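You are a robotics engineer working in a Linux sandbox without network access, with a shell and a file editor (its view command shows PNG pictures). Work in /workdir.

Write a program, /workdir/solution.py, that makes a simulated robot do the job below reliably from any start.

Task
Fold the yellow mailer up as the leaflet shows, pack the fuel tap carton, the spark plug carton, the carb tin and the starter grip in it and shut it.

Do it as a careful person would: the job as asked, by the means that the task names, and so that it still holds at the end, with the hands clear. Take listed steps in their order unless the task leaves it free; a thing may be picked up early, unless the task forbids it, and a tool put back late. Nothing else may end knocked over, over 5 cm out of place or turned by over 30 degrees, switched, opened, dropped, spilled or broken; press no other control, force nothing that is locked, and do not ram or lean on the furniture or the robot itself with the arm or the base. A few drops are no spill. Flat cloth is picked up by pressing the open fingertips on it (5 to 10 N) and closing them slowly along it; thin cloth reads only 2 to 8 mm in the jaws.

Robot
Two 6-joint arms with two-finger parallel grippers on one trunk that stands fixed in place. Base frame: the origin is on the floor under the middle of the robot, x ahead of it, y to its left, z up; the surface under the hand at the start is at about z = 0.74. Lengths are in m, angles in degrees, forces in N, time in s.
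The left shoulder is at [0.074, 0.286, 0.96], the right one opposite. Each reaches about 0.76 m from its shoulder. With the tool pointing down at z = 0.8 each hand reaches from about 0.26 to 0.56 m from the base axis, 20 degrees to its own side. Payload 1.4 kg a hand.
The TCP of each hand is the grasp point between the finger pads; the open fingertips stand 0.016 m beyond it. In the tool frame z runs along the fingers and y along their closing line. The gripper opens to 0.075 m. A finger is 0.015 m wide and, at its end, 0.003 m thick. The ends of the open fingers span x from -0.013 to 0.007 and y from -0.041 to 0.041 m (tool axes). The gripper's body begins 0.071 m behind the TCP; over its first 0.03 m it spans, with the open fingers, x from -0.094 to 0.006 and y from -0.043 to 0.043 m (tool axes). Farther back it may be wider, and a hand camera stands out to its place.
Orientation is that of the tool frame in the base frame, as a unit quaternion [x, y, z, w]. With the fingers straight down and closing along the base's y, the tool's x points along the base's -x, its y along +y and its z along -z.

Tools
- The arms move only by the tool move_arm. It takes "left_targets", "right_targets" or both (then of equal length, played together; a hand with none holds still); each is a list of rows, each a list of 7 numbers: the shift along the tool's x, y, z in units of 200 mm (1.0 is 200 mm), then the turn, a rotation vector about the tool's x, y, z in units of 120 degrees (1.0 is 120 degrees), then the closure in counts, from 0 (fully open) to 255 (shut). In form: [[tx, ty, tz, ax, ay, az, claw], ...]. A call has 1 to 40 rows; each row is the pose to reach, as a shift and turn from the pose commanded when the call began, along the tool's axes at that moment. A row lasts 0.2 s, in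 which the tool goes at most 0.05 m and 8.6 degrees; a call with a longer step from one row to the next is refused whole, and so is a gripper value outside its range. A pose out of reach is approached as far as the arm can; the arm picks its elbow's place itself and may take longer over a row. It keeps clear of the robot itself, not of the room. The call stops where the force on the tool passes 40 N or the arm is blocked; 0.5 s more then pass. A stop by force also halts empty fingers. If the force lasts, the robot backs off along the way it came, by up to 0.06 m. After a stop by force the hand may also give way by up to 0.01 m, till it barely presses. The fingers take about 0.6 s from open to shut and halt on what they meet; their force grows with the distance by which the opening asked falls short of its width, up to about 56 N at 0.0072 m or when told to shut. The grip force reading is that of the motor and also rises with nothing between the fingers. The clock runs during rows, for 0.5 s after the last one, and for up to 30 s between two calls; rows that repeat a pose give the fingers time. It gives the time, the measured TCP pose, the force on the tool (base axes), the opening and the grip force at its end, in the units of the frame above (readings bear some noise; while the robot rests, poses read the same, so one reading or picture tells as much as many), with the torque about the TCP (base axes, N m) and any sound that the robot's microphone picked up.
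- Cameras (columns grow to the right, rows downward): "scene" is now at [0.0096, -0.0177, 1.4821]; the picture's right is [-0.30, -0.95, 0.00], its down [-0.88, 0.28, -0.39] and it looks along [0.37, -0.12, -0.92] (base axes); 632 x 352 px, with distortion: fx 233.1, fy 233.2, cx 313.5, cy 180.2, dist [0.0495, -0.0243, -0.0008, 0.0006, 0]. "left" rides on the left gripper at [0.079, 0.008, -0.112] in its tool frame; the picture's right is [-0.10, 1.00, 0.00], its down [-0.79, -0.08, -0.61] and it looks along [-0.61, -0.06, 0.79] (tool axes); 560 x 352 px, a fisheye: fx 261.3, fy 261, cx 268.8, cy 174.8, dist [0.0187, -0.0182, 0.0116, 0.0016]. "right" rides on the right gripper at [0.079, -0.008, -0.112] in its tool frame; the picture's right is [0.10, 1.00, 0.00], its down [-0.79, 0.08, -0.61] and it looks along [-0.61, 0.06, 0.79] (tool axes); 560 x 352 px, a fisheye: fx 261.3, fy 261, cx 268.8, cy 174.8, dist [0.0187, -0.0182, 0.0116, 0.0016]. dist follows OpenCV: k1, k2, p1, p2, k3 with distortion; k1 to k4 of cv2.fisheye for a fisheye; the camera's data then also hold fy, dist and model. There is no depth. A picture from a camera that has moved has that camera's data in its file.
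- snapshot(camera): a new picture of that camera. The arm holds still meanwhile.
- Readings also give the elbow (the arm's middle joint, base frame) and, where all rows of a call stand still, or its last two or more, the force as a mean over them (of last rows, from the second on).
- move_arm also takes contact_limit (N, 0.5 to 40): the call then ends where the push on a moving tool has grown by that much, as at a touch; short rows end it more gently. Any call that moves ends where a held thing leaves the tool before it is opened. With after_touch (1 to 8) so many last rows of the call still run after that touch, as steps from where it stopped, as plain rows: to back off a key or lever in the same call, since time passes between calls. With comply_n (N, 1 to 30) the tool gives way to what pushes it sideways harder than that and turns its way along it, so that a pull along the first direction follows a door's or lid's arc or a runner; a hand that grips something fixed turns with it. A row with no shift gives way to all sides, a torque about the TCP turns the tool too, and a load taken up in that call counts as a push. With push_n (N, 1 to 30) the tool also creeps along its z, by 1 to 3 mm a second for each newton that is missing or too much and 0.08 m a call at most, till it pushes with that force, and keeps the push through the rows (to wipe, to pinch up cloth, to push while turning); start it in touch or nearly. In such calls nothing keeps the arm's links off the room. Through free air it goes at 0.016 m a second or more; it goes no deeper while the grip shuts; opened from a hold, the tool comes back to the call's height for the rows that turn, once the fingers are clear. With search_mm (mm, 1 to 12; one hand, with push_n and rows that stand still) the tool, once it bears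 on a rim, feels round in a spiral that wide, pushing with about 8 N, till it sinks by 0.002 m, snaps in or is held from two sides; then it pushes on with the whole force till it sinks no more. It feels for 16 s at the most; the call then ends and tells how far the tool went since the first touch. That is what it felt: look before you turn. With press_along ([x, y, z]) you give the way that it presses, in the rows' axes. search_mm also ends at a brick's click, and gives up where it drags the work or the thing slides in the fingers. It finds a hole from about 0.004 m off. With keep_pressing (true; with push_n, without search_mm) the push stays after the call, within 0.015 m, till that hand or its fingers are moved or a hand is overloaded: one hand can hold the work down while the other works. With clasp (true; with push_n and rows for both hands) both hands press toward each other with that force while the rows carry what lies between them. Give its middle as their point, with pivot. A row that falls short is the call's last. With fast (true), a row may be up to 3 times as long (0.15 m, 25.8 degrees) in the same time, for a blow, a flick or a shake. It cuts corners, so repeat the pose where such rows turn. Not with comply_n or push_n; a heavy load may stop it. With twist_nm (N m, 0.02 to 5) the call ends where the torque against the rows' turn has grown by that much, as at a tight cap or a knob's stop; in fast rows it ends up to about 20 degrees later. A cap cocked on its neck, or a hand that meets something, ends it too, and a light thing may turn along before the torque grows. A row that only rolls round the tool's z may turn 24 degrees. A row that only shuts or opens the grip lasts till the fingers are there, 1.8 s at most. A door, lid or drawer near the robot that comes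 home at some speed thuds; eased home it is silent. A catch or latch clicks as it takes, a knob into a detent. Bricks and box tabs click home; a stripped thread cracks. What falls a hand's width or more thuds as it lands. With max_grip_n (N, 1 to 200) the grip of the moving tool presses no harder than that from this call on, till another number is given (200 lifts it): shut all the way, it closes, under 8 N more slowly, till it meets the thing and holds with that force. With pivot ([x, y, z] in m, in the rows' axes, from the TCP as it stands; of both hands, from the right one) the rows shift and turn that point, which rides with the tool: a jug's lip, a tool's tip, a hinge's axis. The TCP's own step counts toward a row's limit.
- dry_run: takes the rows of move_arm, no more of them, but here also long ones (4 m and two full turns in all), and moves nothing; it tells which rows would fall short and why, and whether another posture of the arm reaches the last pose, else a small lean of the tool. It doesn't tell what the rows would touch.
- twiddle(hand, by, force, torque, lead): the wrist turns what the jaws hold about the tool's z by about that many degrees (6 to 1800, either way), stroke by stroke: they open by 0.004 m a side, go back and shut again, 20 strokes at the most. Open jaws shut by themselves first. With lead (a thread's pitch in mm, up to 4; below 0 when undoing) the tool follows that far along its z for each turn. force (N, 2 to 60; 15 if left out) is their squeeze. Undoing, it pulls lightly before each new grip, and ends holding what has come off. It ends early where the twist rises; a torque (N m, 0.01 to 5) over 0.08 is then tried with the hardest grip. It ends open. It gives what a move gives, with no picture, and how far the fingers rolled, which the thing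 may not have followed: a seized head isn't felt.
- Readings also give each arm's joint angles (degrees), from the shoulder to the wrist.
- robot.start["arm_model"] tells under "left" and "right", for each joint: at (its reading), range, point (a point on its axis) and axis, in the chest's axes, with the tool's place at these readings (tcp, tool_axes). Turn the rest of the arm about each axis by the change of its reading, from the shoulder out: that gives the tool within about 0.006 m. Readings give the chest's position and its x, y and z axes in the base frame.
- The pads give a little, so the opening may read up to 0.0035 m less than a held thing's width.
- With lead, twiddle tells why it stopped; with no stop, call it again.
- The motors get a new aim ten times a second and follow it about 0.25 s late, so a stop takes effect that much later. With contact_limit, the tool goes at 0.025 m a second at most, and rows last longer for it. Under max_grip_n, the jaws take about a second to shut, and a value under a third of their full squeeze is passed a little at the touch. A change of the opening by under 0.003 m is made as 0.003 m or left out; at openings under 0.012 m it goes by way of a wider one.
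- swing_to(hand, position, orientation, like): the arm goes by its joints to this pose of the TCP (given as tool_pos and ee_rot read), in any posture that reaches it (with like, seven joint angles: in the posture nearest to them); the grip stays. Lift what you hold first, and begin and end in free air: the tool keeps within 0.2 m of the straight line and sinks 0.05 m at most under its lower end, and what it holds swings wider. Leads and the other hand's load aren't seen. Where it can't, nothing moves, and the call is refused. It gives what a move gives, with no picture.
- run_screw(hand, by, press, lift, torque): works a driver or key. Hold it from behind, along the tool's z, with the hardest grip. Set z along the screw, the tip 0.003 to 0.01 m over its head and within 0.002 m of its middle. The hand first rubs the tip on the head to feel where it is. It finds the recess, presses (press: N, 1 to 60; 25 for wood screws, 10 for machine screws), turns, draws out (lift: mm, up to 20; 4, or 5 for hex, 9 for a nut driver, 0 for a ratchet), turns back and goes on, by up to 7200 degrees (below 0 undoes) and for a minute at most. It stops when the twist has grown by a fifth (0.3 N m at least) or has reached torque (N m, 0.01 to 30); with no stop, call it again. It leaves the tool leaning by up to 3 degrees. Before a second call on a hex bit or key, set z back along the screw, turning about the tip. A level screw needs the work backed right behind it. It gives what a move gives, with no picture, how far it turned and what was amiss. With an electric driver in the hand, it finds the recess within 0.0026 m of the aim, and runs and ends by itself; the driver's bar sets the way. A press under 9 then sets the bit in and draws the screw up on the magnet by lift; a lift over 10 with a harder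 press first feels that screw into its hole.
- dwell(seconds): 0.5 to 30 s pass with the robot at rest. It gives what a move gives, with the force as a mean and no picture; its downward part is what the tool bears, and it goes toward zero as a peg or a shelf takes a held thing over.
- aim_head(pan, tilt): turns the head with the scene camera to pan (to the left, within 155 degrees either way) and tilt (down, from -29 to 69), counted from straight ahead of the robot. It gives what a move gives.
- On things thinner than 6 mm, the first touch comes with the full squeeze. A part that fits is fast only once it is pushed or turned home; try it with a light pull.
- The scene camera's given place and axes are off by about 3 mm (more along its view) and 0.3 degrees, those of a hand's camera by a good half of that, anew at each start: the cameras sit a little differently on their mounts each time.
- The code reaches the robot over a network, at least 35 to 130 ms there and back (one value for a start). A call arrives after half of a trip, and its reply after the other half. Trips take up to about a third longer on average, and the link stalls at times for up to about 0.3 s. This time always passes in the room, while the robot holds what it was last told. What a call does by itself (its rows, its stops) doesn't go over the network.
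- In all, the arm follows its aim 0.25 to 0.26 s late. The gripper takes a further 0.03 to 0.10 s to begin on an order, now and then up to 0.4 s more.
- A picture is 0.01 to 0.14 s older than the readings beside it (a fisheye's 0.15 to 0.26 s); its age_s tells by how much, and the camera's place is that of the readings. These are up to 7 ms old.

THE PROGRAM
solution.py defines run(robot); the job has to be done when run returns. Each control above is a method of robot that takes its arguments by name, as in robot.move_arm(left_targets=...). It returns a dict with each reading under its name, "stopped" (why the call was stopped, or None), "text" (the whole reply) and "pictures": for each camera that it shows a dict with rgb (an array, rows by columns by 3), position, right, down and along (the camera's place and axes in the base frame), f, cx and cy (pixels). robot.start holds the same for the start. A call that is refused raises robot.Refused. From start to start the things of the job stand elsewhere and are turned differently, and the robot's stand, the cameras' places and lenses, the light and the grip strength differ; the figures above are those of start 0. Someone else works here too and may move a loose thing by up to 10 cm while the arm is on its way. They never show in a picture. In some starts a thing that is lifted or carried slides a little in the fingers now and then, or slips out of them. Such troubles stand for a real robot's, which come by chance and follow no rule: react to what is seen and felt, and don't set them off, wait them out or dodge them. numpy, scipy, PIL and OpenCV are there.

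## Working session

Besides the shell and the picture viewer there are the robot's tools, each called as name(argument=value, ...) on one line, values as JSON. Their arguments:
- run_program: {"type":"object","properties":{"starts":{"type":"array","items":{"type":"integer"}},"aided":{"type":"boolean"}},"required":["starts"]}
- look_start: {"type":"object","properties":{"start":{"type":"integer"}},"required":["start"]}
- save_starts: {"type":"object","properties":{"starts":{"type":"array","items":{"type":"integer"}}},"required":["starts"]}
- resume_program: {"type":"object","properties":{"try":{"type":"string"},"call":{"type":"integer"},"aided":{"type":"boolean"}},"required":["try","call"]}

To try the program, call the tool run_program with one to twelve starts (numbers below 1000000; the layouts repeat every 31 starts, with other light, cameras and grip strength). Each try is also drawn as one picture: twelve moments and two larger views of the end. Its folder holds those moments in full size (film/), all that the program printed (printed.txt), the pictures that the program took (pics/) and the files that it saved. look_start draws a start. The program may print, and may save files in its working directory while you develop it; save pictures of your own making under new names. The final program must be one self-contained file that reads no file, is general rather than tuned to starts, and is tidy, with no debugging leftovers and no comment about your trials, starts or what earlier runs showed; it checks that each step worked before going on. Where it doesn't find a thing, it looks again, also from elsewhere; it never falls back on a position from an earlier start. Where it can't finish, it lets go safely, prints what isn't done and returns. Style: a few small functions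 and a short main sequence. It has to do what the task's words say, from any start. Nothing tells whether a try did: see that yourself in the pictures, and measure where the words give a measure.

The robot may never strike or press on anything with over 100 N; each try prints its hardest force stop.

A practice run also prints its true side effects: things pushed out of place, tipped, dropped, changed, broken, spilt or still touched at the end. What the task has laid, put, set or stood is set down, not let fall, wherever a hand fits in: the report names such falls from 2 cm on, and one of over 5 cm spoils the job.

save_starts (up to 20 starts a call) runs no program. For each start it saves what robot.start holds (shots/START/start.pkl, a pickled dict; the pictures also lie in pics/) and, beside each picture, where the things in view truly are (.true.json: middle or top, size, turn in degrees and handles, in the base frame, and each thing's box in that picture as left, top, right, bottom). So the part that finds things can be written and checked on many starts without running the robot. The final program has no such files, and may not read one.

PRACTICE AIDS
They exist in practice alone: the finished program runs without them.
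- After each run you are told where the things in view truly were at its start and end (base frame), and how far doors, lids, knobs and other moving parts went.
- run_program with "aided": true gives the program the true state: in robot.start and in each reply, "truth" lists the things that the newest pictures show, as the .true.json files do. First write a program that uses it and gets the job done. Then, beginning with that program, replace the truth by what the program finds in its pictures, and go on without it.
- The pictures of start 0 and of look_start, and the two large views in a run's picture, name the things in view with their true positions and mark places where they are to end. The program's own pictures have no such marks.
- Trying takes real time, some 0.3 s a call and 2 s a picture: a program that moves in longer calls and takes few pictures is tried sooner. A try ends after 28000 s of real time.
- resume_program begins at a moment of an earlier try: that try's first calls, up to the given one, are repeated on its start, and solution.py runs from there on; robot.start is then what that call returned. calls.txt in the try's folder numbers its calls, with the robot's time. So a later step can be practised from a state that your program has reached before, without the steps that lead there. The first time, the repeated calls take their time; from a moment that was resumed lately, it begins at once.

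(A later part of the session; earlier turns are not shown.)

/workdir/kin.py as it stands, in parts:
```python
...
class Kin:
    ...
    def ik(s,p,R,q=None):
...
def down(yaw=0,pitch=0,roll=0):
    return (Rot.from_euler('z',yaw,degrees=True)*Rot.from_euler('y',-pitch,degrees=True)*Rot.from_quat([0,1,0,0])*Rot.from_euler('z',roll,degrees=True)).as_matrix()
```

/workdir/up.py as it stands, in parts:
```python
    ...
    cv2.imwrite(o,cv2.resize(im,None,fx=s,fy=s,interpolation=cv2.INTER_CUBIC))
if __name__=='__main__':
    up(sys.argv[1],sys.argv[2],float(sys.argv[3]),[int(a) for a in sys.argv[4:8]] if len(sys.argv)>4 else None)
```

View /workdir/v/a.png

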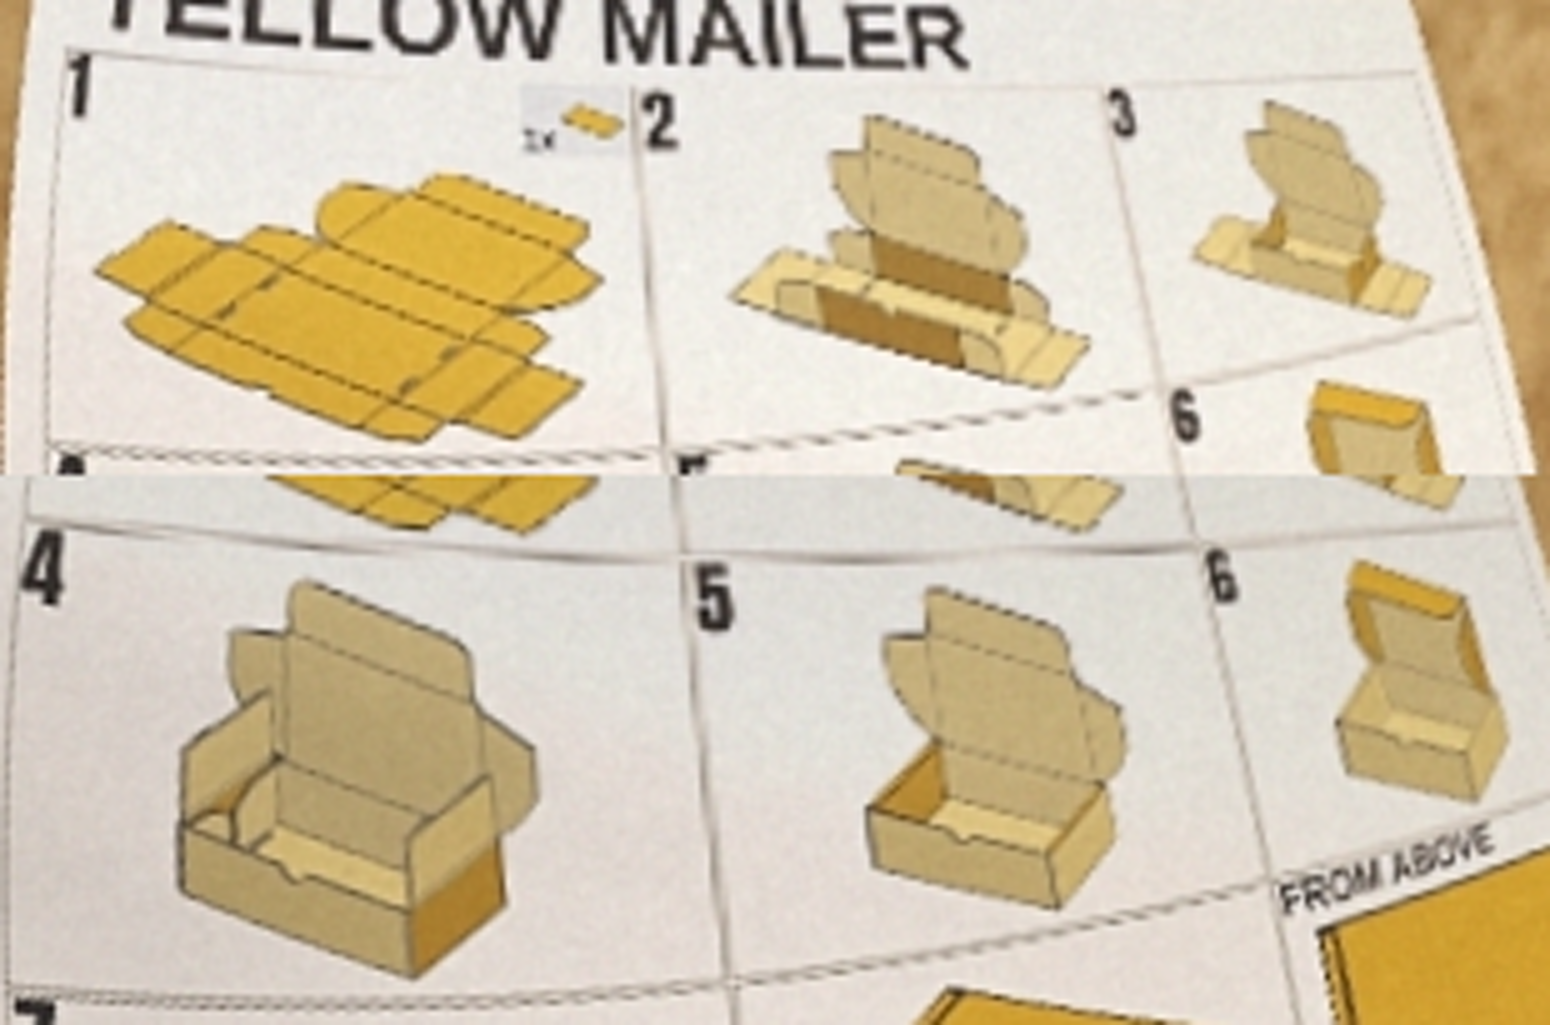

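```bash
cd /workdir; cat > cam.py <<'E'
import cv2
def project(c,P):
    P=np.asarray(P,float); d=P-np.asarray(c['position'])
    x,y,z=d@np.asarray(c['right']),d@np.asarray(c['down']),d@np.asarray(c['along'])
    k=c['dist']
    if c['model']=='fisheye':
        r=np.hypot(x,y)+1e-12; t=np.arctan2(r,z); t2=t*t
        s=t*(1+t2*(k[0]+t2*(k[1]+t2*(k[2]+t2*k[3]))))/r; u,v=x*s,y*s
    else:
        z=np.maximum(z,1e-3); x,y=x/z,y/z; r2=np.minimum(x*x+y*y,3.0); s=1+r2*(k[0]+r2*(k[1]+r2*k[4]))
        u=x*s+2*k[2]*x*y+k[3]*(r2+2*x*x); v=y*s+k[2]*(r2+2*y*y)+2*k[3]*x*y
    return np.stack([c['f']*u+c['cx'],c['fy']*v+c['cy']],-1)
def rays(c,px):
    px=np.asarray(px,float).reshape(-1,1,2); K=np.array([[c['f'],0,c['cx']],[0,c['fy'],c['cy']],[0,0,1]])
    und=cv2.fisheye.undistortPoints if c['model']=='fisheye' else cv2.undistortPoints
    n=und(px,K,np.asarray(c['dist'],float)).reshape(-1,2)
    d=n[:,:1]*np.asarray(c['right'])+n[:,1:]*np.asarray(c['down'])+np.asarray(c['along'])
    return d/np.linalg.norm(d,axis=1)[:,None]
E
python3 - <<'E'
import json,glob,numpy as np
exec(open('cam.py').read())
np.set_printoptions(precision=1,suppress=True,linewidth=150)
D={}
for s in range(31):
    T={}
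    for c in ['scene','left','right']:
        for t in json.load(open(f'shots/{s}/pics/000_{c}.true.json'))['things']: T[t['name']]=t
    m=T['yellow mailer']; a=np.radians(m['yaw']+90); R=np.array([[np.cos(a),-np.sin(a),0],[np.sin(a),np.cos(a),0],[0,0,1]])
    for n,t in T.items():
        if 'mailer ' in n:
            L=lambda p:(np.array(p)-m['centre'])@R*1000
            if 'pivot' in t: D.setdefault(n,[]).append(np.r_[L(t['pivot'])[:2],L(t['centre'])[:2],L(t['handles'][0])[:2] if 'handles' in t else [0,0],t['shut_open']])
            else: D.setdefault(n,[]).append(L(t['top']))
for n in sorted(D): print(n[14:].ljust(18),len(D[n]),np.mean(D[n],0))
# rectify
ims=[]
for f in ['runs/004_start21/pics/018_left','runs/004_start21/pics/023_left']:
    c=json.load(open(f+'.json')); im=cv2.imread(f+'.png')
    a=np.radians(10); R=np.array([[np.cos(a),-np.sin(a),0],[np.sin(a),np.cos(a),0],[0,0,1]])
    X,Y=np.meshgrid(np.arange(340,-160,-0.5),np.arange(270,-270,-0.5),indexing='ij')
    P=np.stack([X,Y,0*X+2],-1)/1000@R.T+[0.403,-0.139,0.741]
    uv=project(c,P).astype(np.float32); o=cv2.remap(im,uv[...,0],uv[...,1],cv2.INTER_CUBIC)
    ims.append(o)
cv2.imwrite('v/a.png',cv2.resize(np.hstack(ims),None,fx=.75,fy=.75))
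E
```

```text
back wall          16 [66.5  0.  98.2  0.1  0.   0.  90.   0. ]
front wall         23 [-66.5   0.1 -97.9  -0.1   0.    0.   90.    0. ]
inside             31 [3.9 0.1 2. ]
left back ear      23 [ 98.7 104.8  96.7 134.7  92.7 159.5  90.    0. ]
left front ear     28 [-98.6 104.9 -96.7 134.8 -92.7 159.5  90.    0. ]
left inner wall    26 [  0.  178.2  -0.  209.3   0.1 232.4  90.    0. ]
left lid wing      5 [192.2  98.  195.3 121.5 209.5 144.   90.    0. ]
left outer wall    28 [ -0.  108.4   0.1 140.    0.    0.   90.    0. ]
left wall top      29 [  0.  171.4  -0.  175.    0.    0.   90.    0. ]
lid                7 [129.5   0.5 194.3   0.3   0.    0.   90.    0. ]
right back ear     16 [  98.6 -104.9   96.5 -134.8   92.4 -159.5   90.     0. ]
right front ear    25 [ -98.8 -104.8  -96.8 -134.9  -92.8 -159.4   90.     0. ]
right inner wall   23 [  -0.1 -178.    -0.1 -209.2   -0.1 -232.5   90.     0. ]
right lid wing     4 [ 193.   -96.7  196.1 -120.4  210.6 -142.7   90.     0. ]
right outer wall   27 [   0.1 -108.2   -0.1 -140.     0.     0.    90.     0. ]
right wall top     26 [   0.1 -171.2   -0.  -174.9    0.     0.    90.     0. ]
tuck flap          3 [259.5   0.8 287.3   1.1 307.5   1.3  90.    0. ]
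```

View /workdir/v/a.png

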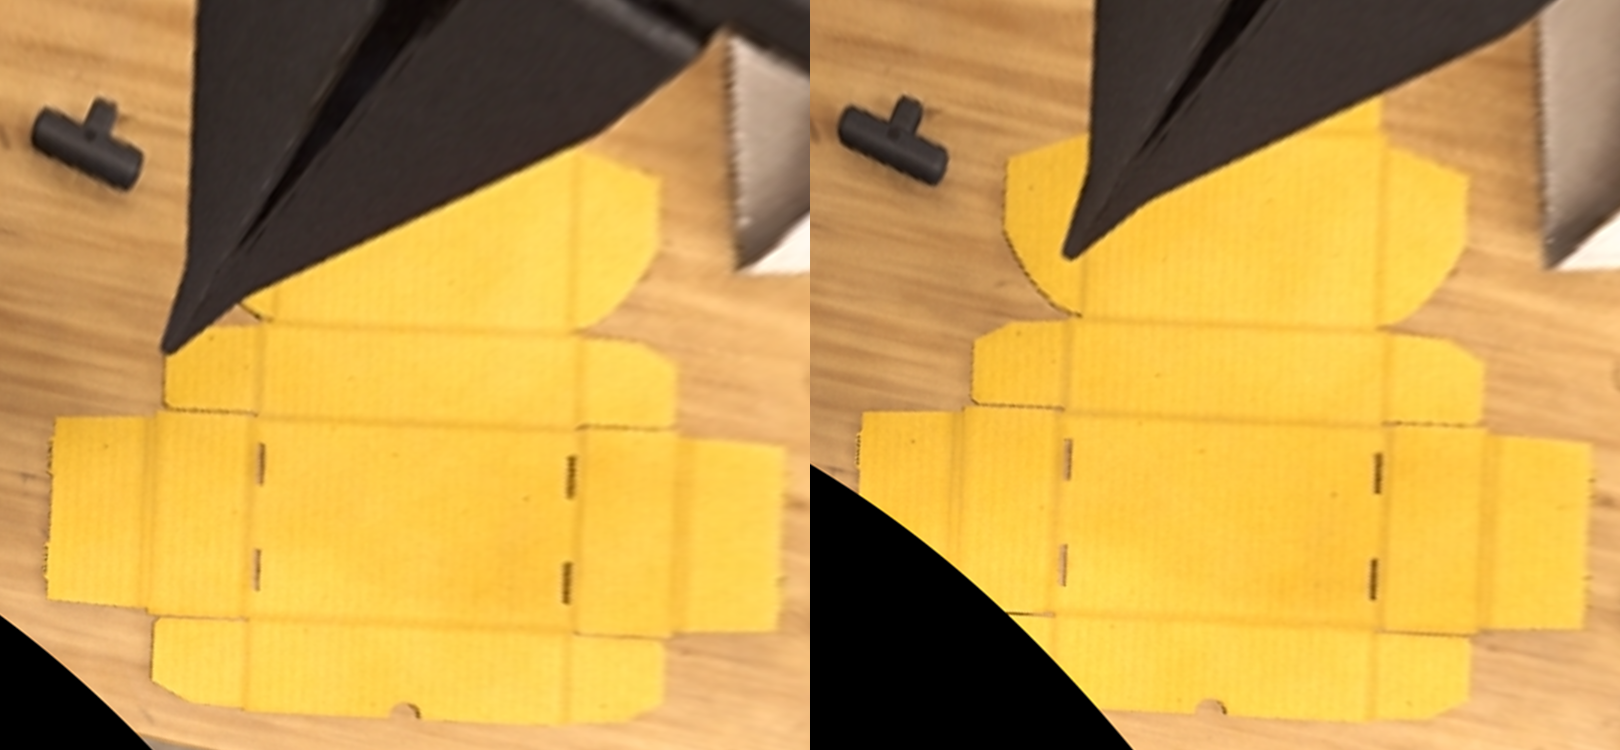

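```bash
cd /workdir; cat > lib0.py <<'E'
import json
_LOG=open('log.txt','w')
def log(*a): print(*a,file=_LOG,flush=True)
np.set_printoptions(precision=4,suppress=True,linewidth=200)
def pose(r,h): return np.array(r[h+'_tool_pos']), Rot.from_quat(r[h+'_ee_rot']).as_matrix()
def rz(a): return Rot.from_euler('z',a,degrees=True).as_matrix()
def ry(a): return Rot.from_euler('y',a,degrees=True).as_matrix()
def rx(a): return Rot.from_euler('x',a,degrees=True).as_matrix()
SH={'front wall':'F','back wall':'B','left front ear':'LFe','right front ear':'RFe','left back ear':'LBe','right back ear':'RBe','left outer wall':'Lo','right outer wall':'Ro','left wall top':'Lt','right wall top':'Rt','left inner wall':'Li','right inner wall':'Ri','lid':'lid','left lid wing':'Lw','right lid wing':'Rw','tuck flap':'tuck'}
class B:
    def __init__(s,robot):
        s.robot=robot; s.r=robot.start
        s.cmd={h:pose(s.r,h) for h in ('left','right')}; s.claw={'left':0,'right':0}; s.T={}
        s.frame()
    def frame(s):
        for t in s.r['truth']:
            if t['name']=='yellow mailer':
                s.o=np.array([*t['centre'][:2],0.74]); s.Rb=rz(t['yaw']+90)
    def P(s,x,y,z): return s.o+s.Rb@np.array([x,y,z])/1000
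    def loc(s,p): return ((np.array(p)-s.o)@s.Rb*1000).round(1)
    def snap(s,cam='scene'):
        r=s.r=s.robot.snapshot(camera=cam)
        o=[]
        for t in r['truth']:
            if t['name']=='yellow mailer': o.insert(0,f"{t['centre']} yaw {t['yaw']} tilt {t['tilt']}")
            elif 'now' in t: o.append(f"{SH[t['name'][14:]]}={t['now']:.0f}")
        log('  snap',cam,' '.join(o)); return r
    def path(s,h,poses,claw=None,quiet=False,**kw):
        p0,R0=s.cmd[h]
        if claw is not None: s.claw[h]=claw
        rows=[[*(R0.T@(p-p0)/0.2),*(Rot.from_matrix(R0.T@R).as_rotvec(degrees=True)/120),s.claw[h]] for p,R in poses]
        r=s.r=s.robot.move_arm(**{h+'_targets':[[float(a) for a in x] for x in rows]},**kw)
        s.cmd[h]=poses[-1]
        if r['stopped'] or 'out of reach' in r['text']:
            s.cmd[h]=pose(r,h); log('STOP',r['stopped'],[l for l in r['text'].split('\n') if 'reach' in l])
        if not quiet: log('go',h,s.loc(poses[-1][0]),'->',s.loc(r[h+'_tool_pos']),'rot err',Rot.from_matrix(pose(r,h)[1]@poses[-1][1].T).as_rotvec(degrees=True).round(1),'F',r[h+'_force'],'w',r[h+'_grip_width'],[l for l in r['text'].split('\n') if 'sound' in l or 'hear' in l])
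        return r
    def go(s,h,p,R=None,claw=None,step=0.04,**kw):
        p0,R0=s.cmd[h]; R=R0 if R is None else R
        w=Rot.from_matrix(R0.T@R).as_rotvec()
        n=int(max(np.linalg.norm(p-p0)/step,np.degrees(np.linalg.norm(w))/7))+1
        return s.path(h,[(p0+(p-p0)*k/n,R0@Rot.from_rotvec(w*k/n).as_matrix()) for k in range(1,n+1)],claw,**kw)
E
cat > m.py <<'E'
def run(robot):
    b=B(robot); P=b.P
    RL=b.Rb@down(-45,15)
    b.go('left',P(20,60,80),RL,255)
    for z in (30,20,15,10,5):
        b.go('left',P(20,60,z),step=0.01)
    b.snap('left')
    RR=b.Rb@down(0,30)
    b.go('right',P(-150,-50,80),RR,255); b.snap('right'); b.snap('left')
    for z in (30,20,15,12,9):
        b.go('right',P(-150,-50,z),step=0.01)
    b.snap('right')
    for x in (-145,-140,-135,-130):
        b.go('right',P(x,-50,11),step=0.005); b.snap('right')
    for a in (10,20,30,45,60,75,90):
        t=np.radians(a)
        b.go('right',P(-66.5-61*np.cos(t),-50,12+55*np.sin(t)),step=0.005); b.snap('right')
    b.snap('left'); b.snap()
    b.go('right',P(-150,-50,80),step=0.02); b.snap('right')
    robot.dwell(seconds=10); b.snap('right')
E
cat kin.py lib0.py m.py > solution.py
```

```text
(no output)
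```

run_program(starts=[20], aided=true)

```text
start 20: the program ran to its end; ended at 36 s after 44 calls; force stops 0; side effects: kit mailer is still touched; picture: runs/005_start20/film.png
truly, at the start (base frame, m): yellow mailer middle [0.411, -0.061, 0.741], turned -89.0 degrees; fuel tap carton middle [0.423, -0.414, 0.751], turned -45.0 degrees; yellow mailer inside top [0.415, -0.061, 0.743], turned -89.0 degrees; spark plug carton middle [0.306, 0.289, 0.751], turned 96.0 degrees; carb tin middle [0.548, -0.286, 0.749], turned -132.0 degrees; starter grip middle [0.581, 0.199, 0.749], turned 118.0 degrees; yellow mailer left front ear middle [0.312, 0.072, 0.741], turned to -0.0 degrees (shut 90.0, open 0.0); yellow mailer front wall middle [0.313, -0.063, 0.741], turned to 0.0 degrees (shut 90.0, open 0.0); yellow mailer left outer wall middle [0.409, 0.079, 0.741], turned to 0.0 degrees (shut 90.0, open 0.0); yellow mailer left wall top middle [0.408, 0.114, 0.741], turned to 0.0 degrees (shut 90.0, open 0.0); yellow mailer left inner wall middle [0.408, 0.148, 0.741], turned to 0.0 degrees (shut 90.0, open 0.0); yellow mailer right front ear middle [0.316, -0.198, 0.741], turned to -0.0 degrees (shut 90.0, open 0.0); yellow mailer right outer wall middle [0.413, -0.201, 0.741], turned to 0.0 degrees (shut 90.0, open 0.0); yellow mailer right wall top middle [0.414, -0.236, 0.741], turned to 0.0 degrees (shut 90.0, open 0.0); yellow mailer left back ear middle [0.506, 0.075, 0.741], turned to 0.0 degrees (shut 90.0, open 0.0); yellow mailer right inner wall middle [0.414, -0.27, 0.741], turned to 0.0 degrees (shut 90.0, open 0.0)
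truly, at the end (base frame, m): yellow mailer middle [0.411, -0.061, 0.741], turned -89.0 degrees; fuel tap carton middle [0.423, -0.414, 0.751], turned -45.0 degrees; yellow mailer inside top [0.415, -0.061, 0.743], turned -89.0 degrees; spark plug carton middle [0.306, 0.289, 0.751], turned 96.0 degrees; carb tin middle [0.548, -0.286, 0.749], turned -132.0 degrees; starter grip middle [0.581, 0.199, 0.749], turned 118.0 degrees; yellow mailer left outer wall middle [0.409, 0.079, 0.741], turned to 0.0 degrees (shut 90.0, open 0.0); yellow mailer left back ear middle [0.506, 0.075, 0.741], turned to 0.0 degrees (shut 90.0, open 0.0); yellow mailer left wall top middle [0.408, 0.114, 0.742], turned to -0.0 degrees (shut 90.0, open 0.0); yellow mailer front wall middle [0.313, -0.063, 0.742], turned to 0.0 degrees (shut 90.0, open 0.0); yellow mailer back wall middle [0.509, -0.06, 0.741], turned to 0.0 degrees (shut 90.0, open 0.0); yellow mailer right front ear middle [0.317, -0.198, 0.742], turned to -0.0 degrees (shut 90.0, open 0.0); yellow mailer left front ear middle [0.312, 0.072, 0.741], turned to 0.0 degrees (shut 90.0, open 0.0); yellow mailer left inner wall middle [0.408, 0.148, 0.742], turned to -0.0 degrees (shut 90.0, open 0.0); yellow mailer left lid wing middle [0.605, 0.063, 0.741], turned to 0.0 degrees (shut 90.0, open 0.0); yellow mailer right outer wall middle [0.413, -0.201, 0.742], turned to 0.0 degrees (shut 90.0, open 0.0)
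truly, parts that move: yellow mailer left front ear turns from 90 (shut) to 0 (open) degrees: -0 at the start, -0 to -0 on the way, 0 at the end; yellow mailer front wall turns from 90 (shut) to 0 (open) degrees: 0 at the start, 0 to 0 on the way, 0 at the end; yellow mailer left outer wall turns from 90 (shut) to 0 (open) degrees: 0 at the start, 0 to 0 on the way, 0 at the end; yellow mailer left wall top turns from 90 (shut) to 0 (open) degrees: 0 at the start, 0 to 0 on the way, -0 at the end; yellow mailer left inner wall turns from 90 (shut) to 0 (open) degrees: 0 at the start, 0 to 0 on the way, -0 at the end; yellow mailer right front ear turns from 90 (shut) to 0 (open) degrees: -0 at the start, -0 to -0 on the way, -0 at the end; yellow mailer right outer wall turns from 90 (shut) to 0 (open) degrees: 0 at the start, 0 to 0 on the way, 0 at the end; yellow mailer right wall top turns from 90 (shut) to 0 (open) degrees: 0 at the start, 0 to 0 on the way, 0 at the end
```

```bash
cd /workdir; cat > mont.py <<'E'
import sys,cv2,glob,numpy as np,os
# mont.py RUNPREFIX idx... (picture indices in pics/, python slices allowed)  -> v/a.png
def mont(files,cols=3,s=1.0,out='v/a.png',crop=None):
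    ims=[]
    for f in files:
        im=cv2.imread(f)
        if 'scene' not in f and '/film/' not in f: im=im[::-1,::-1].copy()
        else:
            im=im[:,36:596].copy() if crop is None else cv2.resize(im[crop[1]:crop[3],crop[0]:crop[2]],(560,352),interpolation=cv2.INTER_CUBIC)
        im=cv2.resize(im,(560,352))
        cv2.putText(im,os.path.basename(f)[:-4],(5,20),0,0.6,(255,0,0),2); ims.append(im)
    while len(ims)%cols: ims.append(np.zeros_like(ims[0]))
    o=np.vstack([np.hstack(ims[i:i+cols]) for i in range(0,len(ims),cols)])
    cv2.imwrite(out,cv2.resize(o,None,fx=s,fy=s,interpolation=cv2.INTER_CUBIC if s>1 else cv2.INTER_AREA))
if __name__=='__main__':
    d=sorted(glob.glob(f'runs/{sys.argv[1]}*'))[-1]; fs=sorted(glob.glob(d+'/pics/*.png'))[3:]
    sel=[]; kw={}
    for a in sys.argv[2:]:
        if '=' in a: k,v=a.split('='); kw[k]=eval(v)
        elif ':' in a: sel+=eval(f'fs[{a}]')
        else: sel.append(fs[int(a)])
    mont(sel,**kw)
E
ls runs/005_start20; cut -c1-170 runs/005_start20/log.txt; python3 mont.py 005 1 2 3 7 8 -3
```

```text
calls.txt
film
film.png
log.txt
pics
printed.txt
solution.py
go left [20. 60. 80.] -> [21.2 58.6 82.4] rot err [-0.2 -0.2 -0.1] F [2.0, -2.1, 0.0] w 0.0 []
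go left [20. 60. 30.] -> [21.4 58.4 33.7] rot err [-0.2 -0.3 -0.1] F [-2.6, 1.2, 0.9] w 0.0 []
go left [20. 60. 20.] -> [20.8 58.4 26.9] rot err [-0.2 -0.3 -0.1] F [-0.7, -0.1, 2.5] w 0.0 []
go left [20. 60. 15.] -> [20.7 58.2 26.5] rot err [-0.2 -0.3 -0.1] F [-0.6, 0.2, 4.8] w 0.0 []
go left [20. 60. 10.] -> [20.6 58.1 25.7] rot err [-0.2 -0.3 -0.1] F [-0.5, 0.6, 6.6] w 0.0 []
go left [20. 60.  5.] -> [20.7 58.  25.5] rot err [-0.2 -0.3 -0.1] F [-0.6, -0.8, 8.6] w 0.0 []
  snap left [0.411, -0.061, 0.741] yaw -89.0 tilt 0 Lo=0 LBe=0 Lt=-0 B=0 LFe=0 Li=-0 F=0 Lw=0 lid=-0 Ro=0 RBe=0
go right [-150.  -50.   80.] -> [-148.4  -48.7   81.2] rot err [ 0.2 -0.  -0.1] F [-0.2, 1.2, 0.3] w 0.0 []
  snap right [0.411, -0.061, 0.741] yaw -89.0 tilt 0 Lo=0 LBe=0 Lt=-0 F=0 B=0 RFe=-0 LFe=0 Li=-0 Lw=0 Ro=0
  snap left [0.411, -0.061, 0.741] yaw -89.0 tilt 0 Lo=0 LBe=0 Lt=-0 F=0 B=0 RFe=-0 LFe=0 Li=-0 Lw=0 Ro=0
STOP None ["right hand out of reach, approached as far as the arm can: row 1 (row 1: the arm would meet the robot's body; short by 0.004 m and 0.0 degrees)"]
go right [-150.  -50.   30.] -> [-149.   -50.3   74.5] rot err [ 0.1  0.2 -0.1] F [1.1, -0.3, -0.1] w 0.0 []
STOP None ["right hand out of reach, approached as far as the arm can: row 1 (row 1: the arm would meet the robot's body; short by 0.009 m and 0.0 degrees)"]
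go right [-150.  -50.   20.] -> [-149.3  -50.    74.6] rot err [-0.  -0.   0.1] F [-0.4, -0.1, 0.0] w 0.0 []
STOP None ["right hand out of reach, approached as far as the arm can: row 1 (row 1: the arm would meet the robot's body; short by 0.009 m and 0.0 degrees)"]
go right [-150.  -50.   15.] -> [-149.3  -50.    74.6] rot err [0. 0. 0.] F [0.2, -0.2, 0.8] w 0.0 []
STOP None ["right hand out of reach, approached as far as the arm can: row 1 (row 1: the arm would meet the robot's body; short by 0.008 m and 0.0 degrees)"]
go right [-150.  -50.   12.] -> [-149.3  -50.    74.6] rot err [0. 0. 0.] F [0.1, -1.1, 0.8] w 0.0 []
STOP None ["right hand out of reach, approached as far as the arm can: row 1 (row 1: the arm would meet the robot's body; short by 0.009 m and 0.0 degrees)"]
go right [-150.  -50.    9.] -> [-149.3  -50.    74.5] rot err [0. 0. 0.] F [0.5, -0.2, 0.1] w 0.0 []
  snap right [0.411, -0.061, 0.741] yaw -89.0 tilt 0 Lo=0 LBe=0 Lt=-0 F=0 B=0 RFe=-0 LFe=0 Li=-0 Lw=0 Ro=0
STOP None ["right hand out of reach, approached as far as the arm can: row 1 (row 1: the arm would meet the robot's body; short by 0.005 m and 0.0 degrees)"]
go right [-145.  -50.   11.] -> [-149.4  -50.    74.5] rot err [0. 0. 0.] F [0.2, -0.3, -0.1] w 0.0 []
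  snap right [0.411, -0.061, 0.741] yaw -89.0 tilt 0 Lo=0 LBe=0 Lt=-0 F=0 B=0 RFe=-0 LFe=0 Li=-0 Lw=0 Ro=0
STOP None ["right hand out of reach, approached as far as the arm can: row 1 (row 1: the arm would meet the robot's body; short by 0.005 m and 0.0 degrees)"]
go right [-140.  -50.   11.] -> [-149.4  -50.    74.5] rot err [0. 0. 0.] F [0.3, -0.9, -0.2] w 0.0 []
  snap right [0.411, -0.061, 0.741] yaw -89.0 tilt 0 Lo=0 LBe=0 Lt=-0 F=0 B=0 RFe=-0 LFe=0 Li=-0 Lw=0 Ro=0
STOP None ["right hand out of reach, approached as far as the arm can: row 1 (row 1: the arm would meet the robot's body; short by 0.004 m and 0.0 degrees)"]
go right [-135.  -50.   11.] -> [-149.4  -50.    74.5] rot err [0. 0. 0.] F [-0.4, -0.3, 0.3] w 0.0 []
  snap right [0.411, -0.061, 0.741] yaw -89.0 tilt 0 Lo=0 LBe=0 Lt=-0 F=0 B=0 RFe=-0 LFe=0 Li=-0 Lw=0 Ro=0
STOP None ["right hand out of reach, approached as far as the arm can: row 1 (row 1: the arm would meet the robot's body; short by 0.005 m and 0.0 degrees)"]
go right [-130.  -50.   11.] -> [-149.4  -50.    74.5] rot err [0. 0. 0.] F [0.3, -0.2, 0.8] w 0.0 []
  snap right [0.411, -0.061, 0.741] yaw -89.0 tilt 0 Lo=0 LBe=0 Lt=-0 F=0 B=0 RFe=-0 LFe=0 Li=-0 Lw=0 Ro=0
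STOP None ["right hand out of reach, approached as far as the arm can: row 1 (row 1: the arm would meet the robot's body; short by 0.005 m and 0.0 degrees)"]
go right [-126.6  -50.    21.6] -> [-149.4  -50.    74.5] rot err [0. 0. 0.] F [0.0, -0.8, 0.3] w 0.0 []
  snap right [0.411, -0.061, 0.741] yaw -89.0 tilt 0 Lo=0 LBe=0 Lt=-0 F=0 B=0 RFe=-0 LFe=0 Li=-0 Lw=0 Ro=0
STOP None ["right hand out of reach, approached as far as the arm can: row 1 (row 1: the arm would meet the robot's body; short by 0.004 m and 0.0 degrees)"]
go right [-123.8  -50.    30.8] -> [-149.4  -50.1   74.5] rot err [0. 0. 0.] F [-0.2, 0.3, 1.3] w 0.0 []
  snap right [0.411, -0.061, 0.741] yaw -89.0 tilt 0 Lo=0 LBe=0 Lt=-0 F=0 B=0 RFe=-0 LFe=0 Li=-0 Lw=0 Ro=0
STOP None ["right hand out of reach, approached as far as the arm can: row 1 (row 1: the arm would meet the robot's body; short by 0.005 m and 0.0 degrees)"]
go right [-119.3  -50.    39.5] -> [-149.4  -50.1   74.4] rot err [0. 0. 0.] F [0.4, -0.1, 0.4] w 0.0 []
  snap right [0.411, -0.061, 0.741] yaw -89.0 tilt 0 Lo=0 LBe=0 Lt=-0 F=0 B=0 RFe=-0 LFe=0 Li=-0 Lw=0 Ro=0
STOP None ["right hand out of reach, approached as far as the arm can: row 1 (row 1: the arm would meet the robot's body; short by 0.004 m and 0.0 degrees)"]
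go right [-109.6  -50.    50.9] -> [-148.9  -50.4   73.9] rot err [-0.1 -0.  -0. ] F [-0.5, -1.0, -0.1] w 0.0 []
  snap right [0.411, -0.061, 0.741] yaw -89.0 tilt 0 Lo=0 LBe=0 F=0 Lt=-0 B=0 RFe=-0 LFe=0 Li=-0 Lw=0 Ro=0
STOP None ["right hand out of reach, approached as far as the arm can: row 1 (row 1: the arm would meet the robot's body; short by 0.005 m and 0.0 degrees)"]
go right [-97.  -50.   59.6] -> [-148.5  -49.9   74. ] rot err [ 0.1 -0.1  0. ] F [0.4, 0.8, 0.4] w 0.0 []
  snap right [0.411, -0.061, 0.741] yaw -89.0 tilt 0 Lo=0 LBe=0 F=0 Lt=-0 B=0 RFe=-0 LFe=0 Li=-0 Lw=0 Ro=0
STOP None ["right hand out of reach, approached as far as the arm can: row 1 (row 1: the arm would meet the robot's body; short by 0.004 m and 0.0 degrees)"]
go right [-82.3 -50.   65.1] -> [-148.6  -49.9   74. ] rot err [0. 0. 0.] F [-0.7, -0.1, 0.4] w 0.0 []
  snap right [0.411, -0.061, 0.741] yaw -89.0 tilt 0 Lo=0 LBe=0 F=0 Lt=-0 B=0 RFe=-0 LFe=0 Li=-0 Lw=0 Ro=0
STOP None ["right hand out of reach, approached as far as the arm can: row 1 (row 1: the arm would meet the robot's body; short by 0.005 m and 0.0 degrees)"]
go right [-66.5 -50.   67. ] -> [-148.6  -49.9   74. ] rot err [0. 0. 0.] F [0.4, -0.4, 0.4] w 0.0 []
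  snap right [0.411, -0.061, 0.741] yaw -89.0 tilt 0 Lo=0 LBe=0 F=0 Lt=-0 B=0 RFe=-0 LFe=0 Li=-0 Lw=0 Ro=0
  snap left [0.411, -0.061, 0.741] yaw -89.0 tilt 0 Lo=0 LBe=0 F=0 Lt=-0 B=0 RFe=-0 LFe=0 Li=-0 Lw=0 Ro=0
  snap scene [0.411, -0.061, 0.741] yaw -89.0 tilt 0 Lo=0 LBe=0 F=0 Lt=-0 B=0 RFe=-0 LFe=0 Li=-0 Lw=0 Ro=0
go right [-150.  -50.   80.] -> [-151.5  -51.3   77.5] rot err [-0.4  0.2  0. ] F [1.2, 1.0, -0.4] w 0.0 []
  snap right [0.411, -0.061, 0.741] yaw -89.0 tilt 0 Lo=0 LBe=0 Lt=-0 F=0 B=0 RFe=-0 LFe=0 Li=-0 Lw=0 Ro=0
  snap right [0.411, -0.061, 0.741] yaw -89.0 tilt 0 Lo=0 LBe=0 Lt=-0 F=0 B=0 RFe=-0 LFe=0 Li=-0 Lw=0 Ro=0
```

View /workdir/v/a.png

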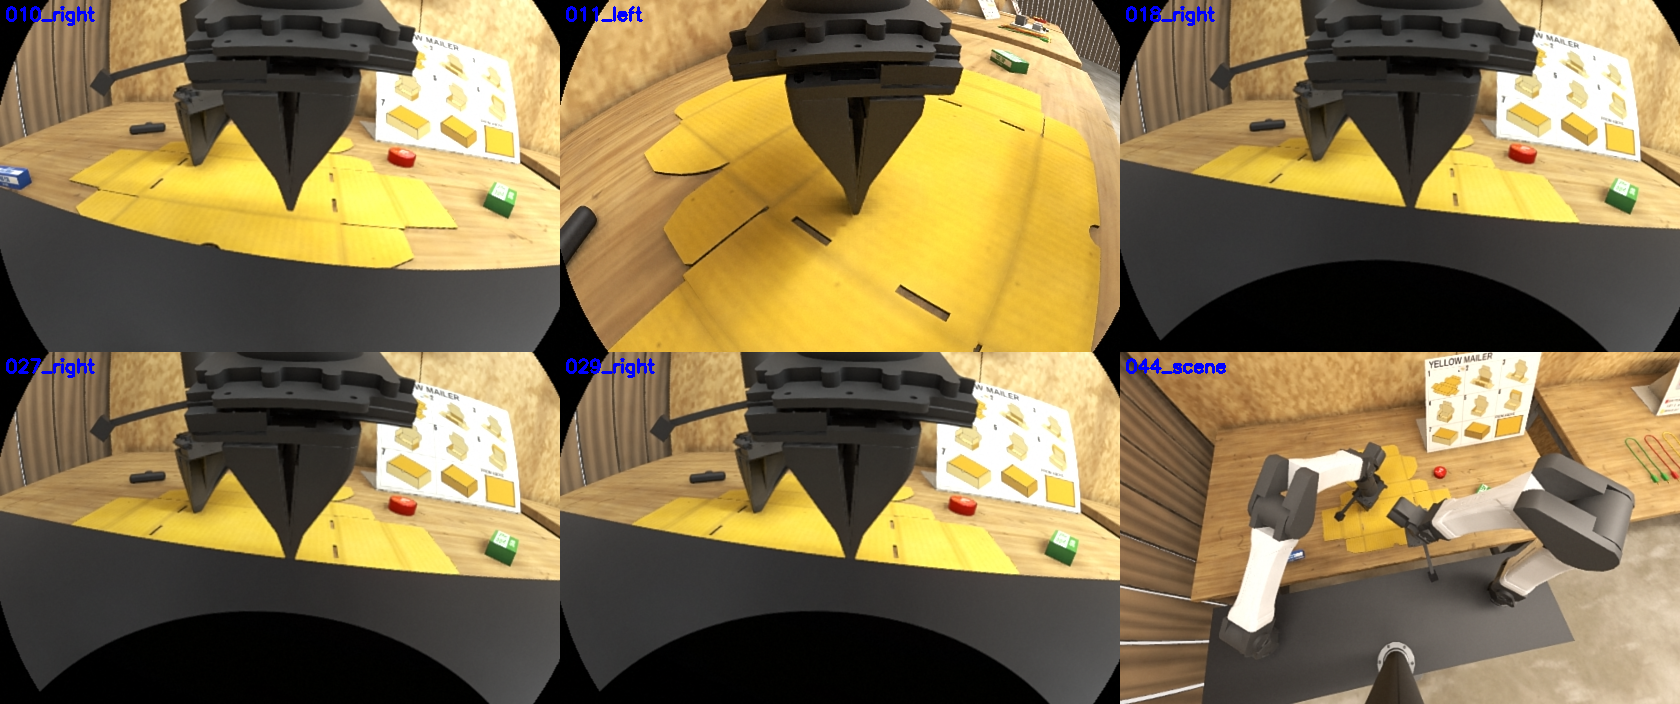

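```bash
cd /workdir
cat > m.py <<'E'
import pickle
def run(robot):
    b=B(robot); P=b.P; rng=np.random.default_rng(int(robot.start['left_tool_pos'][0]*1e4))
    data=[]; K={h:Kin(robot.start,h) for h in ('left','right')}
    def keep(h,r): data.append((h,{k:v for k,v in r.items()},b.cmd[h]))
    park={'left':np.array([0.28,0.45,0.97]),'right':np.array([0.28,-0.45,0.97])}
    for h in park: b.go(h,park[h],down(),255,quiet=True)
    keep('left',robot.snapshot(camera='scene'))
    first=True
    for h,sg in (('left',1),('right',-1)):
        n=0
        for _ in range(400):
            p=P(rng.uniform(-130,150),sg*rng.uniform(-100,230),rng.uniform(45,130))
            az=np.degrees(np.arctan2(p[1]-sg*0.3,p[0]-0.06))
            R=rz(az)@rx(rng.uniform(-30,30))@down(0,rng.uniform(-15,35),rng.uniform(-95,95))
            q,e=K[h].ik(p,R)
            if e>1e-3 or (np.minimum(q-K[h].rng[:,0],K[h].rng[:,1]-q)<5).any(): continue
            cp=p+R@[0.079,0,-0.112]; al=R@[-0.35,0,0.94]; g=b.loc(cp+al*(0.74-cp[2])/al[2])
            if abs(g[1])>160 or abs(g[0]-40)>170 or cp[0]<0.21 or cp[2]<0.84: continue
            p0,R0=b.cmd[h]
            d=robot.dry_run(**{h+'_targets':[[*map(float,R0.T@(p-p0)/0.2),*map(float,Rot.from_matrix(R0.T@R).as_rotvec(degrees=True)/120),255]]})
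            if first or 'short' in d['text']: log(d); first=False
            if 'short by' in d['text']: continue
            b.go(h,p,R,quiet=True); robot.dwell(seconds=0.5)
            keep(h,robot.snapshot(camera=h)); n+=1
            if n>=22: break
        b.go(h,park[h],down(),255,quiet=True)
    pickle.dump(data,open('data.pkl','wb'))
E
cat kin.py lib0.py m.py > solution.py
```

```text
(no output)
```

run_program(starts=[20,23], aided=true)

```text
start 20: the program ran to its end; ended at 188 s after 183 calls; force stops 0; side effects: none; picture: runs/006_start20/film.png
truly, at the start (base frame, m): yellow mailer middle [0.411, -0.061, 0.741], turned -89.0 degrees; fuel tap carton middle [0.423, -0.414, 0.751], turned -45.0 degrees; yellow mailer inside top [0.415, -0.061, 0.743], turned -89.0 degrees; spark plug carton middle [0.306, 0.289, 0.751], turned 96.0 degrees; carb tin middle [0.548, -0.286, 0.749], turned -132.0 degrees; starter grip middle [0.581, 0.199, 0.749], turned 118.0 degrees; yellow mailer left front ear middle [0.312, 0.072, 0.741], turned to -0.0 degrees (shut 90.0, open 0.0); yellow mailer front wall middle [0.313, -0.063, 0.741], turned to 0.0 degrees (shut 90.0, open 0.0); yellow mailer left outer wall middle [0.409, 0.079, 0.741], turned to 0.0 degrees (shut 90.0, open 0.0); yellow mailer left wall top middle [0.408, 0.114, 0.741], turned to 0.0 degrees (shut 90.0, open 0.0); yellow mailer left inner wall middle [0.408, 0.148, 0.741], turned to 0.0 degrees (shut 90.0, open 0.0); yellow mailer right front ear middle [0.316, -0.198, 0.741], turned to -0.0 degrees (shut 90.0, open 0.0); yellow mailer right outer wall middle [0.413, -0.201, 0.741], turned to 0.0 degrees (shut 90.0, open 0.0); yellow mailer right wall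 top middle [0.414, -0.236, 0.741], turned to 0.0 degrees (shut 90.0, open 0.0); yellow mailer left back ear middle [0.506, 0.075, 0.741], turned to 0.0 degrees (shut 90.0, open 0.0); yellow mailer right inner wall middle [0.414, -0.27, 0.741], turned to 0.0 degrees (shut 90.0, open 0.0)
truly, at the end (base frame, m): yellow mailer middle [0.411, -0.061, 0.741], turned -89.0 degrees; fuel tap carton middle [0.423, -0.414, 0.751], turned -45.0 degrees; yellow mailer inside top [0.415, -0.061, 0.743], turned -89.0 degrees; spark plug carton middle [0.306, 0.289, 0.751], turned 96.0 degrees; carb tin middle [0.548, -0.286, 0.749], turned -132.0 degrees; starter grip middle [0.581, 0.199, 0.749], turned 118.0 degrees; yellow mailer right inner wall middle [0.414, -0.27, 0.741], turned to 0.0 degrees (shut 90.0, open 0.0); yellow mailer right wall top middle [0.414, -0.236, 0.741], turned to 0.0 degrees (shut 90.0, open 0.0); yellow mailer right front ear middle [0.316, -0.198, 0.741], turned to -0.0 degrees (shut 90.0, open 0.0); yellow mailer right outer wall middle [0.413, -0.201, 0.741], turned to 0.0 degrees (shut 90.0, open 0.0); yellow mailer left inner wall middle [0.408, 0.148, 0.741], turned to 0.0 degrees (shut 90.0, open 0.0); yellow mailer right back ear middle [0.51, -0.194, 0.741], turned to 0.0 degrees (shut 90.0, open 0.0); yellow mailer left wall top middle [0.408, 0.114, 0.741], turned to 0.0 degrees (shut 90.0, open 0.0); yellow mailer left front ear middle [0.312, 0.072, 0.741], turned to -0.0 degrees (shut 90.0, open 0.0); yellow mailer front wall middle [0.313, -0.063, 0.741], turned to 0.0 degrees (shut 90.0, open 0.0); yellow mailer left outer wall middle [0.409, 0.079, 0.741], turned to 0.0 degrees (shut 90.0, open 0.0)
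truly, parts that move: yellow mailer left front ear turns from 90 (shut) to 0 (open) degrees: -0 at the start, -0 to -0 on the way, -0 at the end; yellow mailer front wall turns from 90 (shut) to 0 (open) degrees: 0 at the start, 0 to 0 on the way, 0 at the end; yellow mailer left outer wall turns from 90 (shut) to 0 (open) degrees: 0 at the start, 0 to 0 on the way, 0 at the end; yellow mailer left wall top turns from 90 (shut) to 0 (open) degrees: 0 at the start, 0 to 0 on the way, 0 at the end; yellow mailer left inner wall turns from 90 (shut) to 0 (open) degrees: 0 at the start, 0 to 0 on the way, 0 at the end; yellow mailer right front ear turns from 90 (shut) to 0 (open) degrees: -0 at the start, -0 to -0 on the way, -0 at the end; yellow mailer right outer wall turns from 90 (shut) to 0 (open) degrees: 0 at the start, 0 to 0 on the way, 0 at the end; yellow mailer right wall top turns from 90 (shut) to 0 (open) degrees: 0 at the start, 0 to 0 on the way, 0 at the end

start 23: the program ran to its end; ended at 187 s after 181 calls; force stops 0; side effects: none; picture: runs/006_start23/film.png
truly, at the start (base frame, m): yellow mailer middle [0.356, -0.013, 0.741], turned -94.0 degrees; fuel tap carton middle [0.324, -0.366, 0.751], turned 76.0 degrees; yellow mailer inside top [0.36, -0.014, 0.743], turned -94.0 degrees; spark plug carton middle [0.386, 0.325, 0.751], turned -69.0 degrees; carb tin middle [0.591, -0.381, 0.749], turned -37.0 degrees; starter grip middle [0.579, 0.271, 0.749], turned -95.0 degrees; yellow mailer right outer wall middle [0.345, -0.153, 0.741], turned to 0.0 degrees (shut 90.0, open 0.0); yellow mailer right front ear middle [0.249, -0.141, 0.741], turned to -0.0 degrees (shut 90.0, open 0.0); yellow mailer right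 wall top middle [0.343, -0.188, 0.741], turned to 0.0 degrees (shut 90.0, open 0.0); yellow mailer right inner wall middle [0.34, -0.222, 0.741], turned to 0.0 degrees (shut 90.0, open 0.0); yellow mailer left front ear middle [0.269, 0.128, 0.741], turned to -0.0 degrees (shut 90.0, open 0.0); yellow mailer front wall middle [0.258, -0.006, 0.741], turned to 0.0 degrees (shut 90.0, open 0.0); yellow mailer left outer wall middle [0.366, 0.126, 0.741], turned to 0.0 degrees (shut 90.0, open 0.0); yellow mailer right back ear middle [0.442, -0.155, 0.741], turned to 0.0 degrees (shut 90.0, open 0.0); yellow mailer left wall top middle [0.369, 0.161, 0.741], turned to 0.0 degrees (shut 90.0, open 0.0); yellow mailer left inner wall middle [0.371, 0.195, 0.741], turned to 0.0 degrees (shut 90.0, open 0.0)
truly, at the end (base frame, m): yellow mailer middle [0.356, -0.013, 0.741], turned -94.0 degrees; fuel tap carton middle [0.324, -0.366, 0.751], turned 76.0 degrees; yellow mailer inside top [0.36, -0.014, 0.743], turned -94.0 degrees; spark plug carton middle [0.386, 0.325, 0.751], turned -69.0 degrees; carb tin middle [0.591, -0.381, 0.749], turned -37.0 degrees; starter grip middle [0.579, 0.271, 0.749], turned -95.0 degrees; yellow mailer right inner wall middle [0.34, -0.222, 0.741], turned to 0.0 degrees (shut 90.0, open 0.0); yellow mailer right wall top middle [0.343, -0.188, 0.741], turned to 0.0 degrees (shut 90.0, open 0.0); yellow mailer left inner wall middle [0.371, 0.195, 0.741], turned to 0.0 degrees (shut 90.0, open 0.0); yellow mailer right outer wall middle [0.345, -0.153, 0.741], turned to 0.0 degrees (shut 90.0, open 0.0); yellow mailer right front ear middle [0.249, -0.141, 0.741], turned to -0.0 degrees (shut 90.0, open 0.0); yellow mailer left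 wall top middle [0.369, 0.161, 0.741], turned to 0.0 degrees (shut 90.0, open 0.0); yellow mailer left front ear middle [0.269, 0.128, 0.741], turned to -0.0 degrees (shut 90.0, open 0.0); yellow mailer right back ear middle [0.442, -0.155, 0.741], turned to 0.0 degrees (shut 90.0, open 0.0); yellow mailer left outer wall middle [0.366, 0.126, 0.741], turned to 0.0 degrees (shut 90.0, open 0.0)
truly, parts that move: yellow mailer right outer wall turns from 90 (shut) to 0 (open) degrees: 0 at the start, 0 to 0 on the way, 0 at the end; yellow mailer right front ear turns from 90 (shut) to 0 (open) degrees: -0 at the start, -0 to -0 on the way, -0 at the end; yellow mailer right wall top turns from 90 (shut) to 0 (open) degrees: 0 at the start, 0 to 0 on the way, 0 at the end; yellow mailer right inner wall turns from 90 (shut) to 0 (open) degrees: 0 at the start, 0 to 0 on the way, 0 at the end; yellow mailer left front ear turns from 90 (shut) to 0 (open) degrees: -0 at the start, -0 to -0 on the way, -0 at the end; yellow mailer front wall turns from 90 (shut) to 0 (open) degrees: 0 at the start, 0 to 0 on the way, 0 at the end; yellow mailer left outer wall turns from 90 (shut) to 0 (open) degrees: 0 at the start, 0 to 0 on the way, 0 at the end; yellow mailer right back ear turns from 90 (shut) to 0 (open) degrees: 0 at the start, 0 to 0 on the way, 0 at the end
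```

```bash
cd /workdir; head -c 1200 runs/006_start20/log.txt; echo; python3 - <<'E'
import pickle,cv2,numpy as np
d=pickle.load(open('runs/006_start20/data.pkl','rb'))
print(len(d),d[1][1].keys())
ims=[r['pictures'][h]['rgb'] for h,r,c in d[1:]]
im=ims[3]
f=cv2.GaussianBlur(im.astype(np.float32),(0,0),0.7)+8
y=np.log(f[...,1]/f[...,2]); 
o=np.hstack([im[...,::-1],cv2.cvtColor(np.clip(y*150,0,255).astype(np.uint8),8)])
o2=cv2.resize(np.hstack([o[20:137,150:336],o[20:137,710:896]]),(1120,352),interpolation=cv2.INTER_NEAREST)
cv2.imwrite('v/a.png',np.vstack([o,o2]))
E
```

```text
{'stopped': None, 'text': 'every row is in reach', 'every row is in reach': '', 'truth': [{'name': 'yellow mailer', 'centre': [0.411, -0.061, 0.741], 'size': [0.216, 0.133, 0.003], 'yaw': -89.0, 'tilt': 0, 'foot_top_z': [0.74, 0.743]}, {'name': 'fuel tap carton', 'centre': [0.423, -0.414, 0.751], 'size': [0.066, 0.042, 0.022], 'yaw': -45.0, 'tilt': 0, 'foot_top_z': [0.74, 0.762]}, {'name': 'yellow mailer inside', 'top': [0.415, -0.061, 0.743], 'size': [0.172, 0.106], 'yaw': -89.0}, {'name': 'spark plug carton', 'centre': [0.306, 0.289, 0.751], 'size': [0.088, 0.024, 0.022], 'yaw': 96.0, 'tilt': 0, 'foot_top_z': [0.74, 0.762]}, {'name': 'carb tin', 'centre': [0.548, -0.286, 0.749], 'size': [0.049, 0.049, 0.019], 'yaw': -132.0, 'tilt': 0, 'foot_top_z': [0.74, 0.759]}, {'name': 'starter grip', 'centre': [0.581, 0.199, 0.749], 'size': [0.076, 0.04, 0.019], 'yaw': 118.0, 'tilt': 0, 'foot_top_z': [0.74, 0.759]}, {'name': 'yellow mailer right inner wall', 'centre': [0.414, -0.27, 0.741], 'handles': [[0.415, -0.294, 0.741]], 'moves': 'turns', 'axis': [-1.0, -0.02, 0.0], 'pivot': [0.414, -0.239, 0.741], 'now': 0.0, 'shut_open': [90.0, 0.0]}, {'name': 'yellow mailer right wall top', 'centre'
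45 dict_keys(['stopped', 'text', 'taken', 'truth', 'pictures'])
```

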